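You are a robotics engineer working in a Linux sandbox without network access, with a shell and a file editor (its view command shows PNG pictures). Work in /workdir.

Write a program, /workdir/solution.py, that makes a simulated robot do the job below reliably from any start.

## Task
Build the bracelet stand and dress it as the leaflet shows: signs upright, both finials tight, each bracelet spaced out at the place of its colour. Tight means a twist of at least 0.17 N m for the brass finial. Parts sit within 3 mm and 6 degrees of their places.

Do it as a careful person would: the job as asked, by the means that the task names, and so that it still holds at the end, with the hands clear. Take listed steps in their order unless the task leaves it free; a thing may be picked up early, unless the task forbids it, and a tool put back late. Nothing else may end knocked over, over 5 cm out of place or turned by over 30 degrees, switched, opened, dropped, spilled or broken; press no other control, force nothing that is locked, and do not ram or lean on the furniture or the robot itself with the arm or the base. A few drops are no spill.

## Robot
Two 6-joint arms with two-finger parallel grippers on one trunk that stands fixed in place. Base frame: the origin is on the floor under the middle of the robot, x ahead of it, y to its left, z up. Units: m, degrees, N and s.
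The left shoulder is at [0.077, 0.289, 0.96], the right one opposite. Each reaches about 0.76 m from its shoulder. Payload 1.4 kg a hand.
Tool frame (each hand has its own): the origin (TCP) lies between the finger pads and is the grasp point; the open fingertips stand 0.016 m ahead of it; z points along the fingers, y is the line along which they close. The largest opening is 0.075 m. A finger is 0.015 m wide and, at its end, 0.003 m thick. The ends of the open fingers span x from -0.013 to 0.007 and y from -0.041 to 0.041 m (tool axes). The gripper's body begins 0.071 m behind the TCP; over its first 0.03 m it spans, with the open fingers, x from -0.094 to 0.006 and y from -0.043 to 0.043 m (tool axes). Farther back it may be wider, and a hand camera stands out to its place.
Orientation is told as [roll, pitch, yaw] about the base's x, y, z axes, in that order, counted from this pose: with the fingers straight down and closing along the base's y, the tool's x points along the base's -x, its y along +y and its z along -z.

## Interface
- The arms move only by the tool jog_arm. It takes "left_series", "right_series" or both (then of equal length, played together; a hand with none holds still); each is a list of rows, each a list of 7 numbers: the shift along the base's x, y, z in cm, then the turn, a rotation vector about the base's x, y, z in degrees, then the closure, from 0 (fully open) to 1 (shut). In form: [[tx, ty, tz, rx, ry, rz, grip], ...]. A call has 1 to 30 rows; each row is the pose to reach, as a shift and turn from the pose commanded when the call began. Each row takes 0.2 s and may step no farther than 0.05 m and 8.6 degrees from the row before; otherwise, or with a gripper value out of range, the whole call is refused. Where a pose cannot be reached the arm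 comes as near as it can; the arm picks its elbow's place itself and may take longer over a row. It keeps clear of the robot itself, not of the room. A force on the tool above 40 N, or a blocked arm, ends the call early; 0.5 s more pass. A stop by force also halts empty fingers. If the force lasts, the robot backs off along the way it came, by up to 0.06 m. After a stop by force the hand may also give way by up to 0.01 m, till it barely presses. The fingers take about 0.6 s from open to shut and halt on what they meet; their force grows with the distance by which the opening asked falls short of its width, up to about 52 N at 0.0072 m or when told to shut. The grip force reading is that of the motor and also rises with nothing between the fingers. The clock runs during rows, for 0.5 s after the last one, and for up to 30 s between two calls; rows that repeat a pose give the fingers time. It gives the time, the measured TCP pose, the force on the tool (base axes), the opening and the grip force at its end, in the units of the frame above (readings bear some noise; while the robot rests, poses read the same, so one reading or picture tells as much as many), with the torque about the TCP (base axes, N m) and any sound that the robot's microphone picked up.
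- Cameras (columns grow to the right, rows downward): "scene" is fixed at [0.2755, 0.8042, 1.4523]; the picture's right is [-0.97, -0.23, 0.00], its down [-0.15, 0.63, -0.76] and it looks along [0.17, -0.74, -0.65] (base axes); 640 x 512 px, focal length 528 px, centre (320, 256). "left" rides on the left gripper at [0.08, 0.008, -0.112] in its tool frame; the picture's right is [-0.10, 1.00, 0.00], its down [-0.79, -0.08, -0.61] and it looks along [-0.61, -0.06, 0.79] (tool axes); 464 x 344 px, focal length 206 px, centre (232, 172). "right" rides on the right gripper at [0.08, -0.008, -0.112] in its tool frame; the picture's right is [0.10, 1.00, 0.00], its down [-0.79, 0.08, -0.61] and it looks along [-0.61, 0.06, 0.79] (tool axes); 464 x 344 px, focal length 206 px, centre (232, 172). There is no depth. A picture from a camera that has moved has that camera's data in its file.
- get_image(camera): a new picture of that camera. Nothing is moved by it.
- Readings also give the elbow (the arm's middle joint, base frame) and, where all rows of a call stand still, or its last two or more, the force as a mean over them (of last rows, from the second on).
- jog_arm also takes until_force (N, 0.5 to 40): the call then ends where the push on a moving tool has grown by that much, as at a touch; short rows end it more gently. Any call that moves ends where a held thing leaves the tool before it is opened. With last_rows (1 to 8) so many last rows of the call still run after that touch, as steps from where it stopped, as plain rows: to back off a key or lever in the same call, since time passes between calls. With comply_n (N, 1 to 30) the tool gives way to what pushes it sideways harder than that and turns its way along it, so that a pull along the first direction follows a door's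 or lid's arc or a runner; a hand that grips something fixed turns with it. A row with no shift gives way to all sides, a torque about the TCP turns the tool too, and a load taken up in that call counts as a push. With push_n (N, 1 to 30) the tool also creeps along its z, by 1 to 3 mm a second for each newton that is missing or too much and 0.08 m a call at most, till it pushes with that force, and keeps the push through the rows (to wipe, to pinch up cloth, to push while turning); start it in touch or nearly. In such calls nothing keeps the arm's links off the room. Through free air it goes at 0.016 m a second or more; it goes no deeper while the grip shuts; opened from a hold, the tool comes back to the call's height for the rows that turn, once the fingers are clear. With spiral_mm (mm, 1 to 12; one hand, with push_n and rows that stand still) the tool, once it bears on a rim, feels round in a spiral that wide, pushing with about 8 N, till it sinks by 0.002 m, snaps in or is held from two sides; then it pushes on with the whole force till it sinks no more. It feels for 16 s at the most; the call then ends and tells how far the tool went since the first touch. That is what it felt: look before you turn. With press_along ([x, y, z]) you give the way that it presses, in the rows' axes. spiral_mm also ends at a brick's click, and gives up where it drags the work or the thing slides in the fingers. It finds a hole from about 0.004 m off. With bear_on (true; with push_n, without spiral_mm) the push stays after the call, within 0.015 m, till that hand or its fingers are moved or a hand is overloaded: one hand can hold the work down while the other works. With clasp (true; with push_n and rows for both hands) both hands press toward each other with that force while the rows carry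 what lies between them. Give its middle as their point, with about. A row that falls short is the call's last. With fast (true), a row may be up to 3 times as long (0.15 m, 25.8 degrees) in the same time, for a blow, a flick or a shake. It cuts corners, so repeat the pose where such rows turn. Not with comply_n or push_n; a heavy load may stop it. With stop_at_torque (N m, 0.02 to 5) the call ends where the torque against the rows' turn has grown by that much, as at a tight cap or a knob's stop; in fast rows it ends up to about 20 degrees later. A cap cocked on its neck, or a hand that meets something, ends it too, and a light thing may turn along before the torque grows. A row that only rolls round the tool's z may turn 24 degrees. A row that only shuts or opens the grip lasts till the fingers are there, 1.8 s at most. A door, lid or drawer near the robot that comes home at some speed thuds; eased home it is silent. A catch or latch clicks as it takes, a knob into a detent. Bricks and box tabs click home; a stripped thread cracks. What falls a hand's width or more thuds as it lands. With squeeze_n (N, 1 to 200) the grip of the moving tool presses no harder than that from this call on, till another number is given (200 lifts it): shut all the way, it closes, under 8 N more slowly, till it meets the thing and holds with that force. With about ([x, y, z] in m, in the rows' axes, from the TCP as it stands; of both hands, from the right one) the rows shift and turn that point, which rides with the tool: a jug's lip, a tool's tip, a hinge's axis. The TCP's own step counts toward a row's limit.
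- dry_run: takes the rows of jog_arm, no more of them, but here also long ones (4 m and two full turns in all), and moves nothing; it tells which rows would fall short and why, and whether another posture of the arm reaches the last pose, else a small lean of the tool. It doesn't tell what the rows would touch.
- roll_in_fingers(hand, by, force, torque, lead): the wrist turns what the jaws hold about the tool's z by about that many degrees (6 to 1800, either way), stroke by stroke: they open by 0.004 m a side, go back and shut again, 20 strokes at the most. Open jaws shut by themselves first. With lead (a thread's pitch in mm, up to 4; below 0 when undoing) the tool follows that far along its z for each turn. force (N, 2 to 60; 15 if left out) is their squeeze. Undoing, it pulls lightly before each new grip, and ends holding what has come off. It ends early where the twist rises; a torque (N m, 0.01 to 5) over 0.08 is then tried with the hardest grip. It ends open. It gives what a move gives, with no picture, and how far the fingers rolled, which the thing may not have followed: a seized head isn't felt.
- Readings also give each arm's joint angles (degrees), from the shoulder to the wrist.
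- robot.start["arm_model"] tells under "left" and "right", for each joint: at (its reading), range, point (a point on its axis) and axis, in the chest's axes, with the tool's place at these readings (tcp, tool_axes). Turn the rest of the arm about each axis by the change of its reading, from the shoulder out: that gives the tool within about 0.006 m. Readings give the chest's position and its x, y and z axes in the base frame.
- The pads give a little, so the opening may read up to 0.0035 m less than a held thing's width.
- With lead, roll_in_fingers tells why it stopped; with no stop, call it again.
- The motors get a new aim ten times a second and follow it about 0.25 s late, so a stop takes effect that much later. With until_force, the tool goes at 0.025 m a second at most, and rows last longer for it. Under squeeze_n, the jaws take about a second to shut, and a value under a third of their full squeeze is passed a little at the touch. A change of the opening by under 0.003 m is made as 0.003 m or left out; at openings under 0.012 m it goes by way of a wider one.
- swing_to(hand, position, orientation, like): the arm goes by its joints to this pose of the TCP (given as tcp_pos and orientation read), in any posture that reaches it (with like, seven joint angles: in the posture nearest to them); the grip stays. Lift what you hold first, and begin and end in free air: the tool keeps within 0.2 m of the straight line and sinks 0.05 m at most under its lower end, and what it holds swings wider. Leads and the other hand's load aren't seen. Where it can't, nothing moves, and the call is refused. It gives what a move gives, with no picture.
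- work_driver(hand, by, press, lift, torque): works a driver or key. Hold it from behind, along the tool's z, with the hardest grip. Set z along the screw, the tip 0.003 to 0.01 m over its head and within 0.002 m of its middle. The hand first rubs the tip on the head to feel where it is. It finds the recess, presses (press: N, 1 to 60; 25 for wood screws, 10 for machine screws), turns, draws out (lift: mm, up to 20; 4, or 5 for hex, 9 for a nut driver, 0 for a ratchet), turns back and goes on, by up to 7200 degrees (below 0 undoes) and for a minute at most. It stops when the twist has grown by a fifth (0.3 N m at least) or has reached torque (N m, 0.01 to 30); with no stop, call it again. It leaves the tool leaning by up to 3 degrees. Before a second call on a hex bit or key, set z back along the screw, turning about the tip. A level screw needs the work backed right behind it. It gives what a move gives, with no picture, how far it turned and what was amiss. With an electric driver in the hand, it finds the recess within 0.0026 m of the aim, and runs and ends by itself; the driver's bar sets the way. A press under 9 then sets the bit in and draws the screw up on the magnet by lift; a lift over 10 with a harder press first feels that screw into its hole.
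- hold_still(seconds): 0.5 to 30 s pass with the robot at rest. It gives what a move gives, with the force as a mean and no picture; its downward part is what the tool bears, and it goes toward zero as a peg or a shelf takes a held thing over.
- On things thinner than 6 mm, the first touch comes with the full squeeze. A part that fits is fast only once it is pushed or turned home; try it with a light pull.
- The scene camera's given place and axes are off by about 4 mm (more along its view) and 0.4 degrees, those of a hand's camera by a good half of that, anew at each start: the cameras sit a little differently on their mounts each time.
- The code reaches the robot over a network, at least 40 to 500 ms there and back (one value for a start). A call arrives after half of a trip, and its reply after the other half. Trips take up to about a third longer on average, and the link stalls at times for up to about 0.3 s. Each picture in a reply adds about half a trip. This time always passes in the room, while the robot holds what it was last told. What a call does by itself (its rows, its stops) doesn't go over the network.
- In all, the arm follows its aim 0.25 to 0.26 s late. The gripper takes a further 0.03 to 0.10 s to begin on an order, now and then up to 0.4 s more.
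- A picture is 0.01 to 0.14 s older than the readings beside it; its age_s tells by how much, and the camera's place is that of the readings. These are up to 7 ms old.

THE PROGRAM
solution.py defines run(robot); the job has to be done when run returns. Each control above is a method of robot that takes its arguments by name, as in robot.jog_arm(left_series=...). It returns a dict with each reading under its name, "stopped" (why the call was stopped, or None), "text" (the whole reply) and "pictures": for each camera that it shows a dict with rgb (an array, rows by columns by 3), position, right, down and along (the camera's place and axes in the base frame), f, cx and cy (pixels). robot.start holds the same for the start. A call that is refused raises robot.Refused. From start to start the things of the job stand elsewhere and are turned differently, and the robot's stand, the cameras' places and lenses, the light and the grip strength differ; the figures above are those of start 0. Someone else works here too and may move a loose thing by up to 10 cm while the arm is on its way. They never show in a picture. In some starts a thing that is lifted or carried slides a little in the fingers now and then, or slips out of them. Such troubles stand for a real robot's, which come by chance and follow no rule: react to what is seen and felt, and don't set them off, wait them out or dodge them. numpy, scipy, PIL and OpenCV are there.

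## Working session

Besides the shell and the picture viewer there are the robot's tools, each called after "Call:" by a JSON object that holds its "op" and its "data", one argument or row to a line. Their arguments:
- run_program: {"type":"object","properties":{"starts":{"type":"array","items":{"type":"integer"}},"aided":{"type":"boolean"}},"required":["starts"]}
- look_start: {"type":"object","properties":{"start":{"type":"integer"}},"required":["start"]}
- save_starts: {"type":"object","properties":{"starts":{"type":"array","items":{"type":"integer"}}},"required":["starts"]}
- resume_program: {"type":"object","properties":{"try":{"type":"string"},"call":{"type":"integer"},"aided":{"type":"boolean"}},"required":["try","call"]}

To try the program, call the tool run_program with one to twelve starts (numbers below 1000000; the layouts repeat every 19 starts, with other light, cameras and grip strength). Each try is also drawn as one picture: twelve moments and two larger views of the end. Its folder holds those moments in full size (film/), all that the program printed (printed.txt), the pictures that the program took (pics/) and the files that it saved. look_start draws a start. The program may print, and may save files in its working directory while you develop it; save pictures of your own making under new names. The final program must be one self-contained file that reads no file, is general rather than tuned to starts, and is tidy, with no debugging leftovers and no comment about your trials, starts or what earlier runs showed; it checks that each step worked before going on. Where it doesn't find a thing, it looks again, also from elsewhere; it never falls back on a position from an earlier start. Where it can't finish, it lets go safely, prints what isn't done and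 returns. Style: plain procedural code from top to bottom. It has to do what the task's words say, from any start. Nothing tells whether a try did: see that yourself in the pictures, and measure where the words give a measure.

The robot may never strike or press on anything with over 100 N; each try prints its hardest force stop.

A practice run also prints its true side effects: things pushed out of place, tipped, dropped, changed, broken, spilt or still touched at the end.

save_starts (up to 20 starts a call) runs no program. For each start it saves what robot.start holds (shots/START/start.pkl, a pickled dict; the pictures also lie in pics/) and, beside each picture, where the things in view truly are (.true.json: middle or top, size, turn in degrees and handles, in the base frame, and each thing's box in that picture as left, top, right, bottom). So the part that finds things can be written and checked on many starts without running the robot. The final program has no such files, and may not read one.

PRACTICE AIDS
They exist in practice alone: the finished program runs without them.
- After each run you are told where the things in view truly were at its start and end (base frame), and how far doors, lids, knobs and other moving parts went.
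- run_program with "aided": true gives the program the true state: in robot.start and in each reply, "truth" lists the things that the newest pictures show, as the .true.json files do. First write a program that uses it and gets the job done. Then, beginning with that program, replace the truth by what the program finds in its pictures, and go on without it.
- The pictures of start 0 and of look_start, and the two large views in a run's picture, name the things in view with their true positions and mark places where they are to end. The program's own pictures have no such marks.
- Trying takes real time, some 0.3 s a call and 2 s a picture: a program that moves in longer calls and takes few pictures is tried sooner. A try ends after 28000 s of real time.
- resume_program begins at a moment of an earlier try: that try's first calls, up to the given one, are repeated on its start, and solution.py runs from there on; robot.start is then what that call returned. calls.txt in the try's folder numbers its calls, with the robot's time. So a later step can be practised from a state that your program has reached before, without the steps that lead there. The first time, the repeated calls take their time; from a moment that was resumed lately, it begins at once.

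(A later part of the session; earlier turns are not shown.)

View /tmp/a.png

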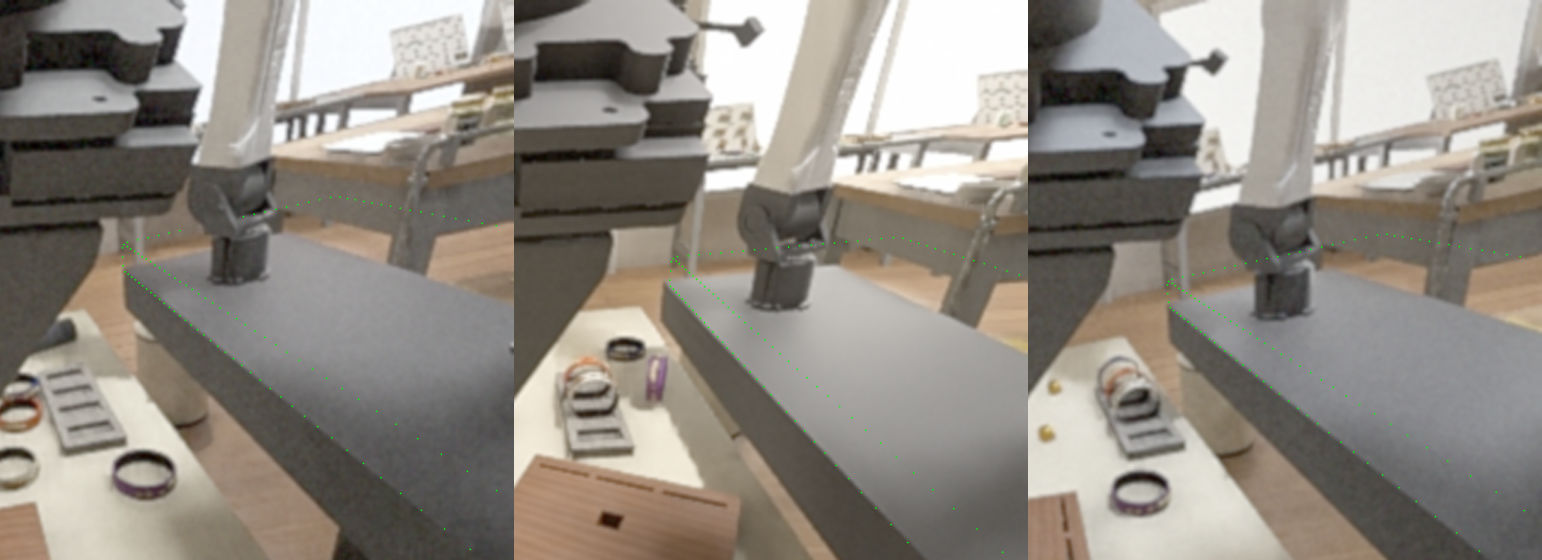

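```bash
cd /workdir && ls -la . dev dev/src runs | head -100 && wc -l dev/src/*.py
```

```text
.:
total 48
drwxr-xr-x  7 agent agent 4096 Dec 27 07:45 .
drwxr-xr-x 22 root  root  4096 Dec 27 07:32 ..
drwxr-xr-x  3 agent agent 4096 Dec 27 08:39 dev
-rw-r--r--  1 agent agent  877 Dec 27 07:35 lst.py
drwxr-xr-x  2 agent agent 4096 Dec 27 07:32 pics
drwxr-xr-x 30 agent agent 4096 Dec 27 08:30 runs
drwxr-xr-x 21 agent agent 4096 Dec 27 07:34 shots
-rw-r--r--  1 agent agent 8765 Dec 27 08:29 solution.py
drwxr-xr-x  3 agent agent 4096 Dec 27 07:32 start0

dev:
total 108
drwxr-xr-x 3 agent agent 4096 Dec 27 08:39 .
drwxr-xr-x 7 agent agent 4096 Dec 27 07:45 ..
-rw-r--r-- 1 agent agent  910 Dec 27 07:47 an2.py
-rw-r--r-- 1 agent agent 1288 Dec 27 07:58 an3.py
-rw-r--r-- 1 agent agent 2312 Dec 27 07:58 an4.py
-rw-r--r-- 1 agent agent 2252 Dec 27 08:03 an5.py
-rw-r--r-- 1 agent agent 2038 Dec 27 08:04 an6.py
-rw-r--r-- 1 agent agent 1412 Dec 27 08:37 cal1.py
-rw-r--r-- 1 agent agent 1540 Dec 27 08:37 cal2.py
-rw-r--r-- 1 agent agent 1414 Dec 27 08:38 colours.py
-rw-r--r-- 1 agent agent  879 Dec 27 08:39 det1.py
-rw-r--r-- 1 agent agent 2697 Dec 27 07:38 ex1.py
-rw-r--r-- 1 agent agent 1755 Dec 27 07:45 ex2.py
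-rw-r--r-- 1 agent agent 3177 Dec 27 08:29 ex4.py
-rw-r--r-- 1 agent agent 2615 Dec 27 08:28 ex5.py
-rw-r--r-- 1 agent agent 1337 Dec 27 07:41 exhead.py
-rw-r--r-- 1 agent agent 1108 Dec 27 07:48 exhead2.py
-rw-r--r-- 1 agent agent 1151 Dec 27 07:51 exhead3.py
-rw-r--r-- 1 agent agent 2371 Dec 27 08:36 fingers.py
-rw-r--r-- 1 agent agent 1795 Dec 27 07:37 kin.py
-rw-r--r-- 1 agent agent 1543 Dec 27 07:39 leaf.py
-rw-r--r-- 1 agent agent 1135 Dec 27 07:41 leaf2.py
-rw-r--r-- 1 agent agent 2768 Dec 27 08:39 lib.py
drwxr-xr-x 2 agent agent 4096 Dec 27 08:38 src
-rw-r--r-- 1 agent agent 1181 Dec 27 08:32 util.py
-rw-r--r-- 1 agent agent 4626 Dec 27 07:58 v1.py

dev/src:
total 52
drwxr-xr-x 2 agent agent  4096 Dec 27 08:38 .
drwxr-xr-x 3 agent agent  4096 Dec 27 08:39 ..
-rw-r--r-- 1 agent agent   141 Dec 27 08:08 p0_head.py
-rw-r--r-- 1 agent agent  5447 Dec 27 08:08 p1_arm.py
-rw-r--r-- 1 agent agent  8744 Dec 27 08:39 p2_shapes.py
-rw-r--r-- 1 agent agent 16917 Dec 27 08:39 p3_vision.py

runs:
total 120
drwxr-xr-x 30 agent agent 4096 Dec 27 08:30 .
drwxr-xr-x  7 agent agent 4096 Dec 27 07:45 ..
drwxr-xr-x  3 agent agent 4096 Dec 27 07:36 002_start4
drwxr-xr-x  4 agent agent 4096 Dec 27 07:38 003_start0
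drwxr-xr-x  4 agent agent 4096 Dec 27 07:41 004_start2
drwxr-xr-x  4 agent agent 4096 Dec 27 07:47 005_start0
drwxr-xr-x  4 agent agent 4096 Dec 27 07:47 005_start17
drwxr-xr-x  4 agent agent 4096 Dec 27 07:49 006_start0
drwxr-xr-x  4 agent agent 4096 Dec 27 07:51 007_start4
drwxr-xr-x  4 agent agent 4096 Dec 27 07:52 008_start4
drwxr-xr-x  4 agent agent 4096 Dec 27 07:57 009_start0
drwxr-xr-x  4 agent agent 4096 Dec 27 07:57 009_start15
drwxr-xr-x  4 agent agent 4096 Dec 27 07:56 009_start16
drwxr-xr-x  4 agent agent 4096 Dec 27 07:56 009_start7
drwxr-xr-x  4 agent agent 4096 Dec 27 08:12 010_start0
drwxr-xr-x  4 agent agent 4096 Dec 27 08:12 010_start1
drwxr-xr-x  4 agent agent 4096 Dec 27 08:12 010_start2
drwxr-xr-x  4 agent agent 4096 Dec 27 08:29 011_start0
drwxr-xr-x  4 agent agent 4096 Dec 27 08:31 012_start10
drwxr-xr-x  4 agent agent 4096 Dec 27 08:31 012_start11
drwxr-xr-x  4 agent agent 4096 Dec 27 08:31 012_start12
drwxr-xr-x  4 agent agent 4096 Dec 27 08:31 012_start13
drwxr-xr-x  4 agent agent 4096 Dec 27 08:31 012_start14
drwxr-xr-x  4 agent agent 4096 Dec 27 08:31 012_start3
drwxr-xr-x  4 agent agent 4096 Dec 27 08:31 012_start4
drwxr-xr-x  4 agent agent 4096 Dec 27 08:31 012_start5
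drwxr-xr-x  4 agent agent 4096 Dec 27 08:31 012_start6
drwxr-xr-x  4 agent agent 4096 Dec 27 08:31 012_start7
drwxr-xr-x  4 agent agent 4096 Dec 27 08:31 012_start8
drwxr-xr-x  4 agent agent 4096 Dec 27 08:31 012_start9
    6 dev/src/p0_head.py
  144 dev/src/p1_arm.py
  155 dev/src/p2_shapes.py
  291 dev/src/p3_vision.py
  596 total
```

```bash
cd /workdir && cat dev/src/p0_head.py dev/src/p1_arm.py dev/src/p2_shapes.py
```

```text
import numpy as np
import cv2
from scipy.optimize import least_squares, linear_sum_assignment
from scipy.spatial.transform import Rotation


# ---------------------------------------------------------------- poses

def rot(turn):
    """Rotation matrix (or matrices) of a rotation vector in degrees."""
    return Rotation.from_rotvec(np.asarray(turn, float), degrees=True).as_matrix()


def turn_of(R):
    return Rotation.from_matrix(R[..., :3, :3]).as_rotvec(degrees=True)


def pose(R=np.eye(3), p=(0, 0, 0)):
    R, p = np.asarray(R, float), np.asarray(p, float)
    T = np.zeros(np.broadcast_shapes(R.shape[:-2], p.shape[:-1]) + (4, 4))
    T[..., :3, :3], T[..., :3, 3], T[..., 3, 3] = R, p, 1
    return T


def shift(x=0.0, y=0.0, z=0.0):
    return pose(p=(x, y, z))


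def spin(x=0.0, y=0.0, z=0.0):
    return pose(rot((x, y, z)))


def inv(T):
    R = np.swapaxes(T[..., :3, :3], -1, -2)
    return pose(R, -np.einsum("...ij,...j->...i", R, T[..., :3, 3]))


def put(T, points):
    """Points (n, 3) carried by a pose, or by each of many poses."""
    return np.asarray(points, float) @ np.swapaxes(T[..., :3, :3], -1, -2) + T[..., None, :3, 3]


def moved(T, step):
    return pose(T[..., :3, :3], T[..., :3, 3] + step)


def turned(T, turn, about):
    R = rot(turn)
    return pose(R @ T[:3, :3], about + R @ (T[:3, 3] - about))


def blend(A, B, parts):
    """Poses at the given fractions of the straight way from A to B."""
    parts = np.asarray(parts, float)[:, None]
    return pose(rot(parts * turn_of(B @ inv(A))) @ A[:3, :3], A[:3, 3] + parts * (B[:3, 3] - A[:3, 3]))


def gap(A, B):
    """Distance and angle between two poses."""
    return (np.linalg.norm(A[..., :3, 3] - B[..., :3, 3], axis=-1),
            np.linalg.norm(turn_of(A @ inv(B)), axis=-1))


def yaw_of(T):
    return np.degrees(np.arctan2(T[1, 0], T[0, 0]))


def wrap(angle, period=360.0):
    return (angle + period / 2) % period - period / 2


def unit(v):
    return v / np.maximum(np.linalg.norm(v, axis=-1, keepdims=True), 1e-12)


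def downward(heading=0.0, tilt=0.0, lean=0.0):
    """Tool with the fingers down, tilted toward its heading and leant about its own x."""
    return spin(z=heading) @ spin(y=180 - tilt) @ spin(x=lean)


# ---------------------------------------------------------------- kinematics

SIDE = {"left": 1.0, "right": -1.0}
OTHER = {"left": "right", "right": "left"}
JOINT_RANGE = np.array([[-148, 173], [-88, 118], [2, 175], [-88, 88], [2, 178], [-118, 118]], float)
UPPER_ARM, FOREARM, FOREARM_BEND, WRIST = 0.264, 0.2522, 13.76, 0.074
HAND = np.array([0.044, 0.0, 0.1663])
FULL_OPEN = 0.075
CAMERA_MOUNT = {"left": pose(rot([-28.46, -31.36, 91.73]), [0.0795, 0.0079, -0.1127]),
                "right": pose(rot([-30.57, -27.70, 81.06]), [0.0795, -0.0081, -0.1118])}


def shoulder(hand):
    return np.array([0.06, 0.3 * SIDE[hand], 0.96])


def about_axis(axis, angle):
    c, s = np.cos(np.radians(angle)), np.sin(np.radians(angle))
    i, j = (axis + 1) % 3, (axis + 2) % 3
    R = np.zeros(np.shape(angle) + (3, 3))
    R[..., axis, axis], R[..., i, i], R[..., j, j], R[..., i, j], R[..., j, i] = 1, c, c, -s, s
    return R


def chain(hand, q):
    """Elbow, wrist pitch joint, wrist frame and tool pose for joint angles (..., 6)."""
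    s, q = SIDE[hand], np.moveaxis(np.asarray(q, float), -1, 0)
    R = about_axis(2, -s * q[0])
    elbow = shoulder(hand) + 0.02 * R[..., 0] + UPPER_ARM * (R @ about_axis(1, q[1]))[..., 2]
    knuckle = elbow + FOREARM * (R @ about_axis(1, q[1] + q[2] - FOREARM_BEND))[..., 2]
    R = R @ about_axis(1, q[1] + q[2] + q[3])
    wrist = pose(R, knuckle + WRIST * R[..., 2])
    R = R @ about_axis(0, -s * (q[4] - 90)) @ about_axis(2, -s * q[5])
    return elbow, knuckle, wrist, pose(R, wrist[..., :3, 3] + R @ HAND)


def forward(hand, q):
    return chain(hand, q)[3]


def inverse(hand, T):
    """Joint angles (elbow up) for tool poses; NaN where the arm is too short."""
    s = SIDE[hand]
    w = np.moveaxis(T[..., :3, 3] - T[..., :3, :3] @ HAND - shoulder(hand), -1, 0)
    heading = np.degrees(np.arctan2(w[1], w[0]))
    A = about_axis(2, -heading) @ T[..., :3, :3]
    pitch = np.arctan2(A[..., 0, 2], A[..., 2, 2]) % (2 * np.pi)
    swing = np.degrees(np.arcsin(np.clip(-A[..., 1, 2], -1, 1)))
    roll = np.degrees(np.arctan2(A[..., 1, 0], A[..., 1, 1]))
    r, z = np.hypot(w[0], w[1]) - 0.02 - WRIST * np.sin(pitch), w[2] - WRIST * np.cos(pitch)
    c = (r * r + z * z - UPPER_ARM ** 2 - FOREARM ** 2) / (2 * UPPER_ARM * FOREARM)
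    bend = np.where(np.abs(c) <= 1, np.arccos(np.clip(c, -1, 1)), np.nan)
    lean = np.degrees(np.arctan2(r, z) - np.arctan2(FOREARM * np.sin(bend), UPPER_ARM + FOREARM * np.cos(bend)))
    elbow = np.degrees(bend) + FOREARM_BEND
    return np.stack([-s * heading, lean, elbow, np.degrees(pitch) - lean - elbow, 90 - s * swing, -s * roll], -1)


def jacobian(hand, q):
    """Tool shift (m) and turn (rad) for each radian of each joint."""
    T = forward(hand, np.vstack([q, q + 0.01 * np.eye(6)]))
    return np.vstack([(T[1:, :3, 3] - T[0, :3, 3]).T, np.radians(turn_of(T[1:] @ inv(T[0]))).T]) / np.radians(0.01)


def weight_torque(hand, q):
    """Torque (N m) with which each joint holds the arm up."""
    steps = np.asarray(q)[..., None, :] + np.vstack([np.zeros(6), 0.01 * np.eye(6)])
    elbow, knuckle, wrist, tool = chain(hand, steps)
    body = put(tool, [[-0.044, 0, -0.11]])[..., 0, 2]
    height = 1.22 * elbow[..., 2] + 0.72 * knuckle[..., 2] + 0.64 * wrist[..., 2, 3] + 0.6 * body
    return 9.81 * (height[..., 1:] - height[..., :1]) / np.radians(0.01)


# ---------------------------------------------------------------- shapes of the things (sizes in mm)

TABLE_Z = 0.74
# Materials: mean and spread of log red/green, log blue/green and log brightness, each relative to the table top.
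MATERIALS = {
    "table": (0.01, -0.01, -0.15, 0.02, 0.035, 0.35),
    "walnut": (0.35, -0.21, -0.95, 0.045, 0.05, 0.35),
    "oak": (0.25, -0.35, -0.7, 0.06, 0.08, 0.4),
    "brass": (0.27, -0.68, -0.9, 0.08, 0.22, 0.4),
    "velvet": (-0.03, 0.16, -1.05, 0.03, 0.045, 0.4),
    "grey": (0.02, 0.05, -0.9, 0.03, 0.04, 0.4),
    "pale": (0.0, 0.02, -0.3, 0.03, 0.04, 0.35),
    "paper": (-0.01, 0.1, 0.0, 0.03, 0.05, 0.3),
    "black": (0.06, 0.0, -2.0, 0.1, 0.1, 0.5),
    "red": (1.0, 0.0, -1.2, 0.25, 0.08, 0.35),
    "laced": (0.12, -0.17, -1.0, 0.4, 0.4, 0.5),
}
MATERIAL = {name: k for k, name in enumerate(MATERIALS)}
AXES = np.eye(3)


def spaced(half, step):
    n = int(np.ceil(2 * half / step))
    return (np.arange(n) + 0.5) * 2 * half / n - half


def block(size, centre, material, step=6):
    """Edge samples (point, direction, two face normals, outline only), skin samples and solids of a box."""
    half, centre = np.array(size) / 2, np.array(centre, float)
    edges, skin = [], []
    for k in range(3):
        i, j = (k + 1) % 3, (k + 2) % 3
        for a in (-1, 1):
            for b in (-1, 1):
                corner = centre + a * half[i] * AXES[i] + b * half[j] * AXES[j]
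                edges += [np.r_[corner + t * AXES[k], AXES[k], a * AXES[i], b * AXES[j], 0] for t in spaced(half[k], step)]
            skin += [np.r_[centre + a * half[k] * AXES[k] + u * AXES[i] + v * AXES[j], a * AXES[k], MATERIAL[material]]
                     for u in spaced(half[i], step) for v in spaced(half[j], step)]
    return edges, skin, [(pose(p=centre), half, half)], []


def drum(radius, length, centre, axis, material, cap=None, wall=None, step=6):
    """The same for a cylinder along one axis, or for a tube with that wall."""
    centre, along = np.array(centre, float), AXES[axis]
    ray = lambda a: np.cos(a) * AXES[(axis + 1) % 3] + np.sin(a) * AXES[(axis + 2) % 3]
    edges, skin, solids = [], [], []
    for a in np.arange(32) * np.pi / 16:
        edges += [np.r_[centre + radius * ray(a) + t * along, along, ray(a - np.pi / 32), ray(a + np.pi / 32), 1]
                  for t in spaced(length / 2, 1.5 * step)]
    for r, out, paint in [(radius, 1, material)] + ([(radius - wall, -1, cap)] if wall else []):
        for a in spaced(np.pi, min(step / r, 0.4)):
            edges += [np.r_[centre + r * ray(a) + end * length / 2 * along, ray(a + np.pi / 2), end * along, out * ray(a), 0]
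                      for end in (-1, 1)]
            skin += [np.r_[centre + r * ray(a) + t * along, out * ray(a), MATERIAL[paint]] for t in spaced(length / 2, step)]
    if wall:
        for a in np.arange(12) * np.pi / 6:
            frame = pose(np.array([ray(a), ray(a + np.pi / 2), along]).T, centre + (radius - wall / 2) * ray(a))
            solids.append((frame, np.array([wall, radius * 0.54, length]) / 2, np.array([wall - 1, radius * 0.5, length]) / 2))
    else:
        skin += [np.r_[centre + r * ray(a) + end * length / 2 * along, end * along, MATERIAL[cap or material]]
                 for end in (-1, 1) for r in spaced(radius / 2, step) + radius / 2 for a in spaced(np.pi, step / r)]
        solids.append((pose(p=centre), np.where(along, length / 2, radius), np.where(along, length / 2, 0.7 * radius)))
    return edges, skin, solids, []


def mouth(size, centre, up, material, step=4):
    """The rim of a rectangular hole in a level face, and what is seen in it."""
    half, centre, normal = np.array(size) / 2, np.array(centre, float), up * AXES[2]
    edges = [np.r_[centre + a * half[1 - k] * AXES[1 - k] + t * AXES[k], AXES[k], normal, normal, 0]
             for k in (0, 1) for a in (-1, 1) for t in spaced(half[k], step)]
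    skin = [np.r_[centre + [u, v, 0], normal, MATERIAL[material]]
            for u in spaced(half[0], step) for v in spaced(half[1], step)] if material else []
    return edges, skin, [], [(centre, np.r_[half + 1, 1])]


def shape(*pieces):
    """Join pieces; skin that lies in a hole or against another piece is dropped."""
    edges, skin = [], []
    for piece in pieces:
        others = [other for other in pieces if other is not piece]
        covers = [(frame[:3, 3], half + 0.1) for other in others for frame, _, half in other[2]]
        covers += [hole for other in others for hole in other[3]]
        edges += piece[0]
        skin += [row for row in piece[1] if not any((np.abs(row[:3] - centre) < half).all() for centre, half in covers)]
    edges, skin = np.array(edges), np.array(skin)
    edges[:, :3] /= 1000
    skin[:, :3] /= 1000
    frames, halves, cores = map(np.array, zip(*[solid for piece in pieces for solid in piece[2]]))
    frames[:, :3, 3] /= 1000
    order = np.random.default_rng(0).permutation
    return {"edges": order(edges), "skin": order(skin), "frames": frames, "halves": halves / 1000,
            "cores": cores / 1000 - 0.0003, "radius": np.linalg.norm(edges[:, :3], axis=1).max()}


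def finger_shape():
    """The outline of the open fingers as their camera sees it."""
    corners = np.array([[-41.6, 2, -23.3], [-26.2, 0.5, -8.1], [-9.7, 0.6, 14.9], [4.8, 0, 15], [4.8, 2.9, 15.4],
                        [4.8, 7.8, -11.6], [4.8, 15.1, -29.1], [4.8, 21.2, -43.8]]) + [0, 500 * FULL_OPEN, 0]
    edges = [np.r_[((a + b) / 2 + t * unit(b - a)) / 1000, unit(b - a), [0.6, 0, -0.8] * 2, 0]
             for line in (corners, corners * [1, -1, 1]) for a, b in zip(line, line[1:])
             for t in spaced(np.linalg.norm(b - a) / 2, 3)]
    return {"edges": np.array(edges), "frames": np.zeros((0, 4, 4)), "cores": np.zeros((0, 3))}


def post_shape(shaft):
    return shape(block((20, 20, shaft), (0, 0, shaft / 2), "oak"), block((16, 16, TENON), (0, 0, shaft + TENON / 2), "oak"),
                 drum(3, STUD, (0, 0, shaft + TENON + STUD / 2), 2, "brass", step=4))


def sign_shape(material):
    return shape(block((4, 54, 54), (0, 0, 0), material, 5))


TENON, STUD = 45, 10
SHAFT = {"short post": 72, "tall post": 157}
SOCKET_X = {"short post": -30, "tall post": 66}
SLOT_X, SLOT_Y = -86, {"cream sign": 64, "black sign": 0, "red sign": -64}
SHAPES = {
    "base": shape(block((208, 204, 28), (0, 0, -14), "walnut", 8),
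                  *[mouth((20.8, 20.8), (x, 0, 0), 1, "black") for x in SOCKET_X.values()],
                  *[mouth((5.2, 55.4), (SLOT_X, y, 0), 1, "black", 7) for y in SLOT_Y.values()]),
    "bar": shape(block((36, 46, 46), (0, 0, 0), "oak"), *[mouth((17, 17), (0, 0, 23 * up), up, None) for up in (-1, 1)],
                 *[drum(22, 107, (71.5 * end, 0, 0), 0, "velvet", "brass", step=8) for end in (-1, 1)]),
    "short post": post_shape(SHAFT["short post"]),
    "tall post": post_shape(SHAFT["tall post"]),
    "collar": shape(*[block((40, 9.5, 9), (0, 15.25 * end, 0), "brass", 4) for end in (-1, 1)],
                    *[block((9.5, 40, 9), (15.25 * end, 0, 0), "brass", 4) for end in (-1, 1)]),
    "finial": shape(drum(12, 14, (0, 0, -4), 2, "brass", step=4), drum(8, 6, (0, 0, 6), 2, "brass", step=4)),
    "cream sign": sign_shape("pale"),
    "black sign": sign_shape("black"),
    "red sign": sign_shape("red"),
    "bracelet": shape(drum(32.5, 20, (0, 0, 0), 0, "laced", "black", wall=3)),
    "tray": shape(block((200, 80, 16), (0, 0, 0), "grey", 8), *[mouth((24, 50), (x, 0, 8), 1, "grey", 8) for x in (-72, -24, 24, 72)]),
    "rack": shape(block((108, 70, 24), (0, 0, 0), "pale")),
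    "holder": shape(block((40, 96, 26), (0, 0, 0), "pale")),
    "leaflet": shape(block((3, 420, 310), (0, 0, 0), "paper", 20)),
    "fingers": finger_shape(),
}
# The ways in which each kind lies on the table, and the turn after which it looks the same.
POST_RESTS = {"upright": (shift(z=0.004), 90), "lying": (shift(z=0.01) @ spin(y=90), 360)}
SIGN_RESTS = {"upright": (shift(z=0.033), 180), "lying": (shift(z=0.002) @ spin(y=90), 90)}
RESTS = {
    "base": {"upright": (shift(z=0.028), 360)},
    "bar": {"upright": (shift(z=0.023), 180), "lying": (shift(z=0.023) @ spin(x=90), 180)},
    "short post": POST_RESTS, "tall post": POST_RESTS,
    "collar": {"upright": (shift(z=0.0045), 90)},
    "finial": {"upright": (shift(z=0.011), 1), "lying": (shift(z=0.012) @ spin(y=90), 360)},
    "cream sign": SIGN_RESTS, "black sign": SIGN_RESTS, "red sign": SIGN_RESTS,
    "bracelet": {"upright": (shift(z=0.035), 180), "lying": (shift(z=0.01) @ spin(y=90), 1)},
    "tray": {"upright": (shift(z=0.008), 180)},
    "leaflet": {"upright": (shift(z=0.134) @ spin(y=31), 360)},
}
```

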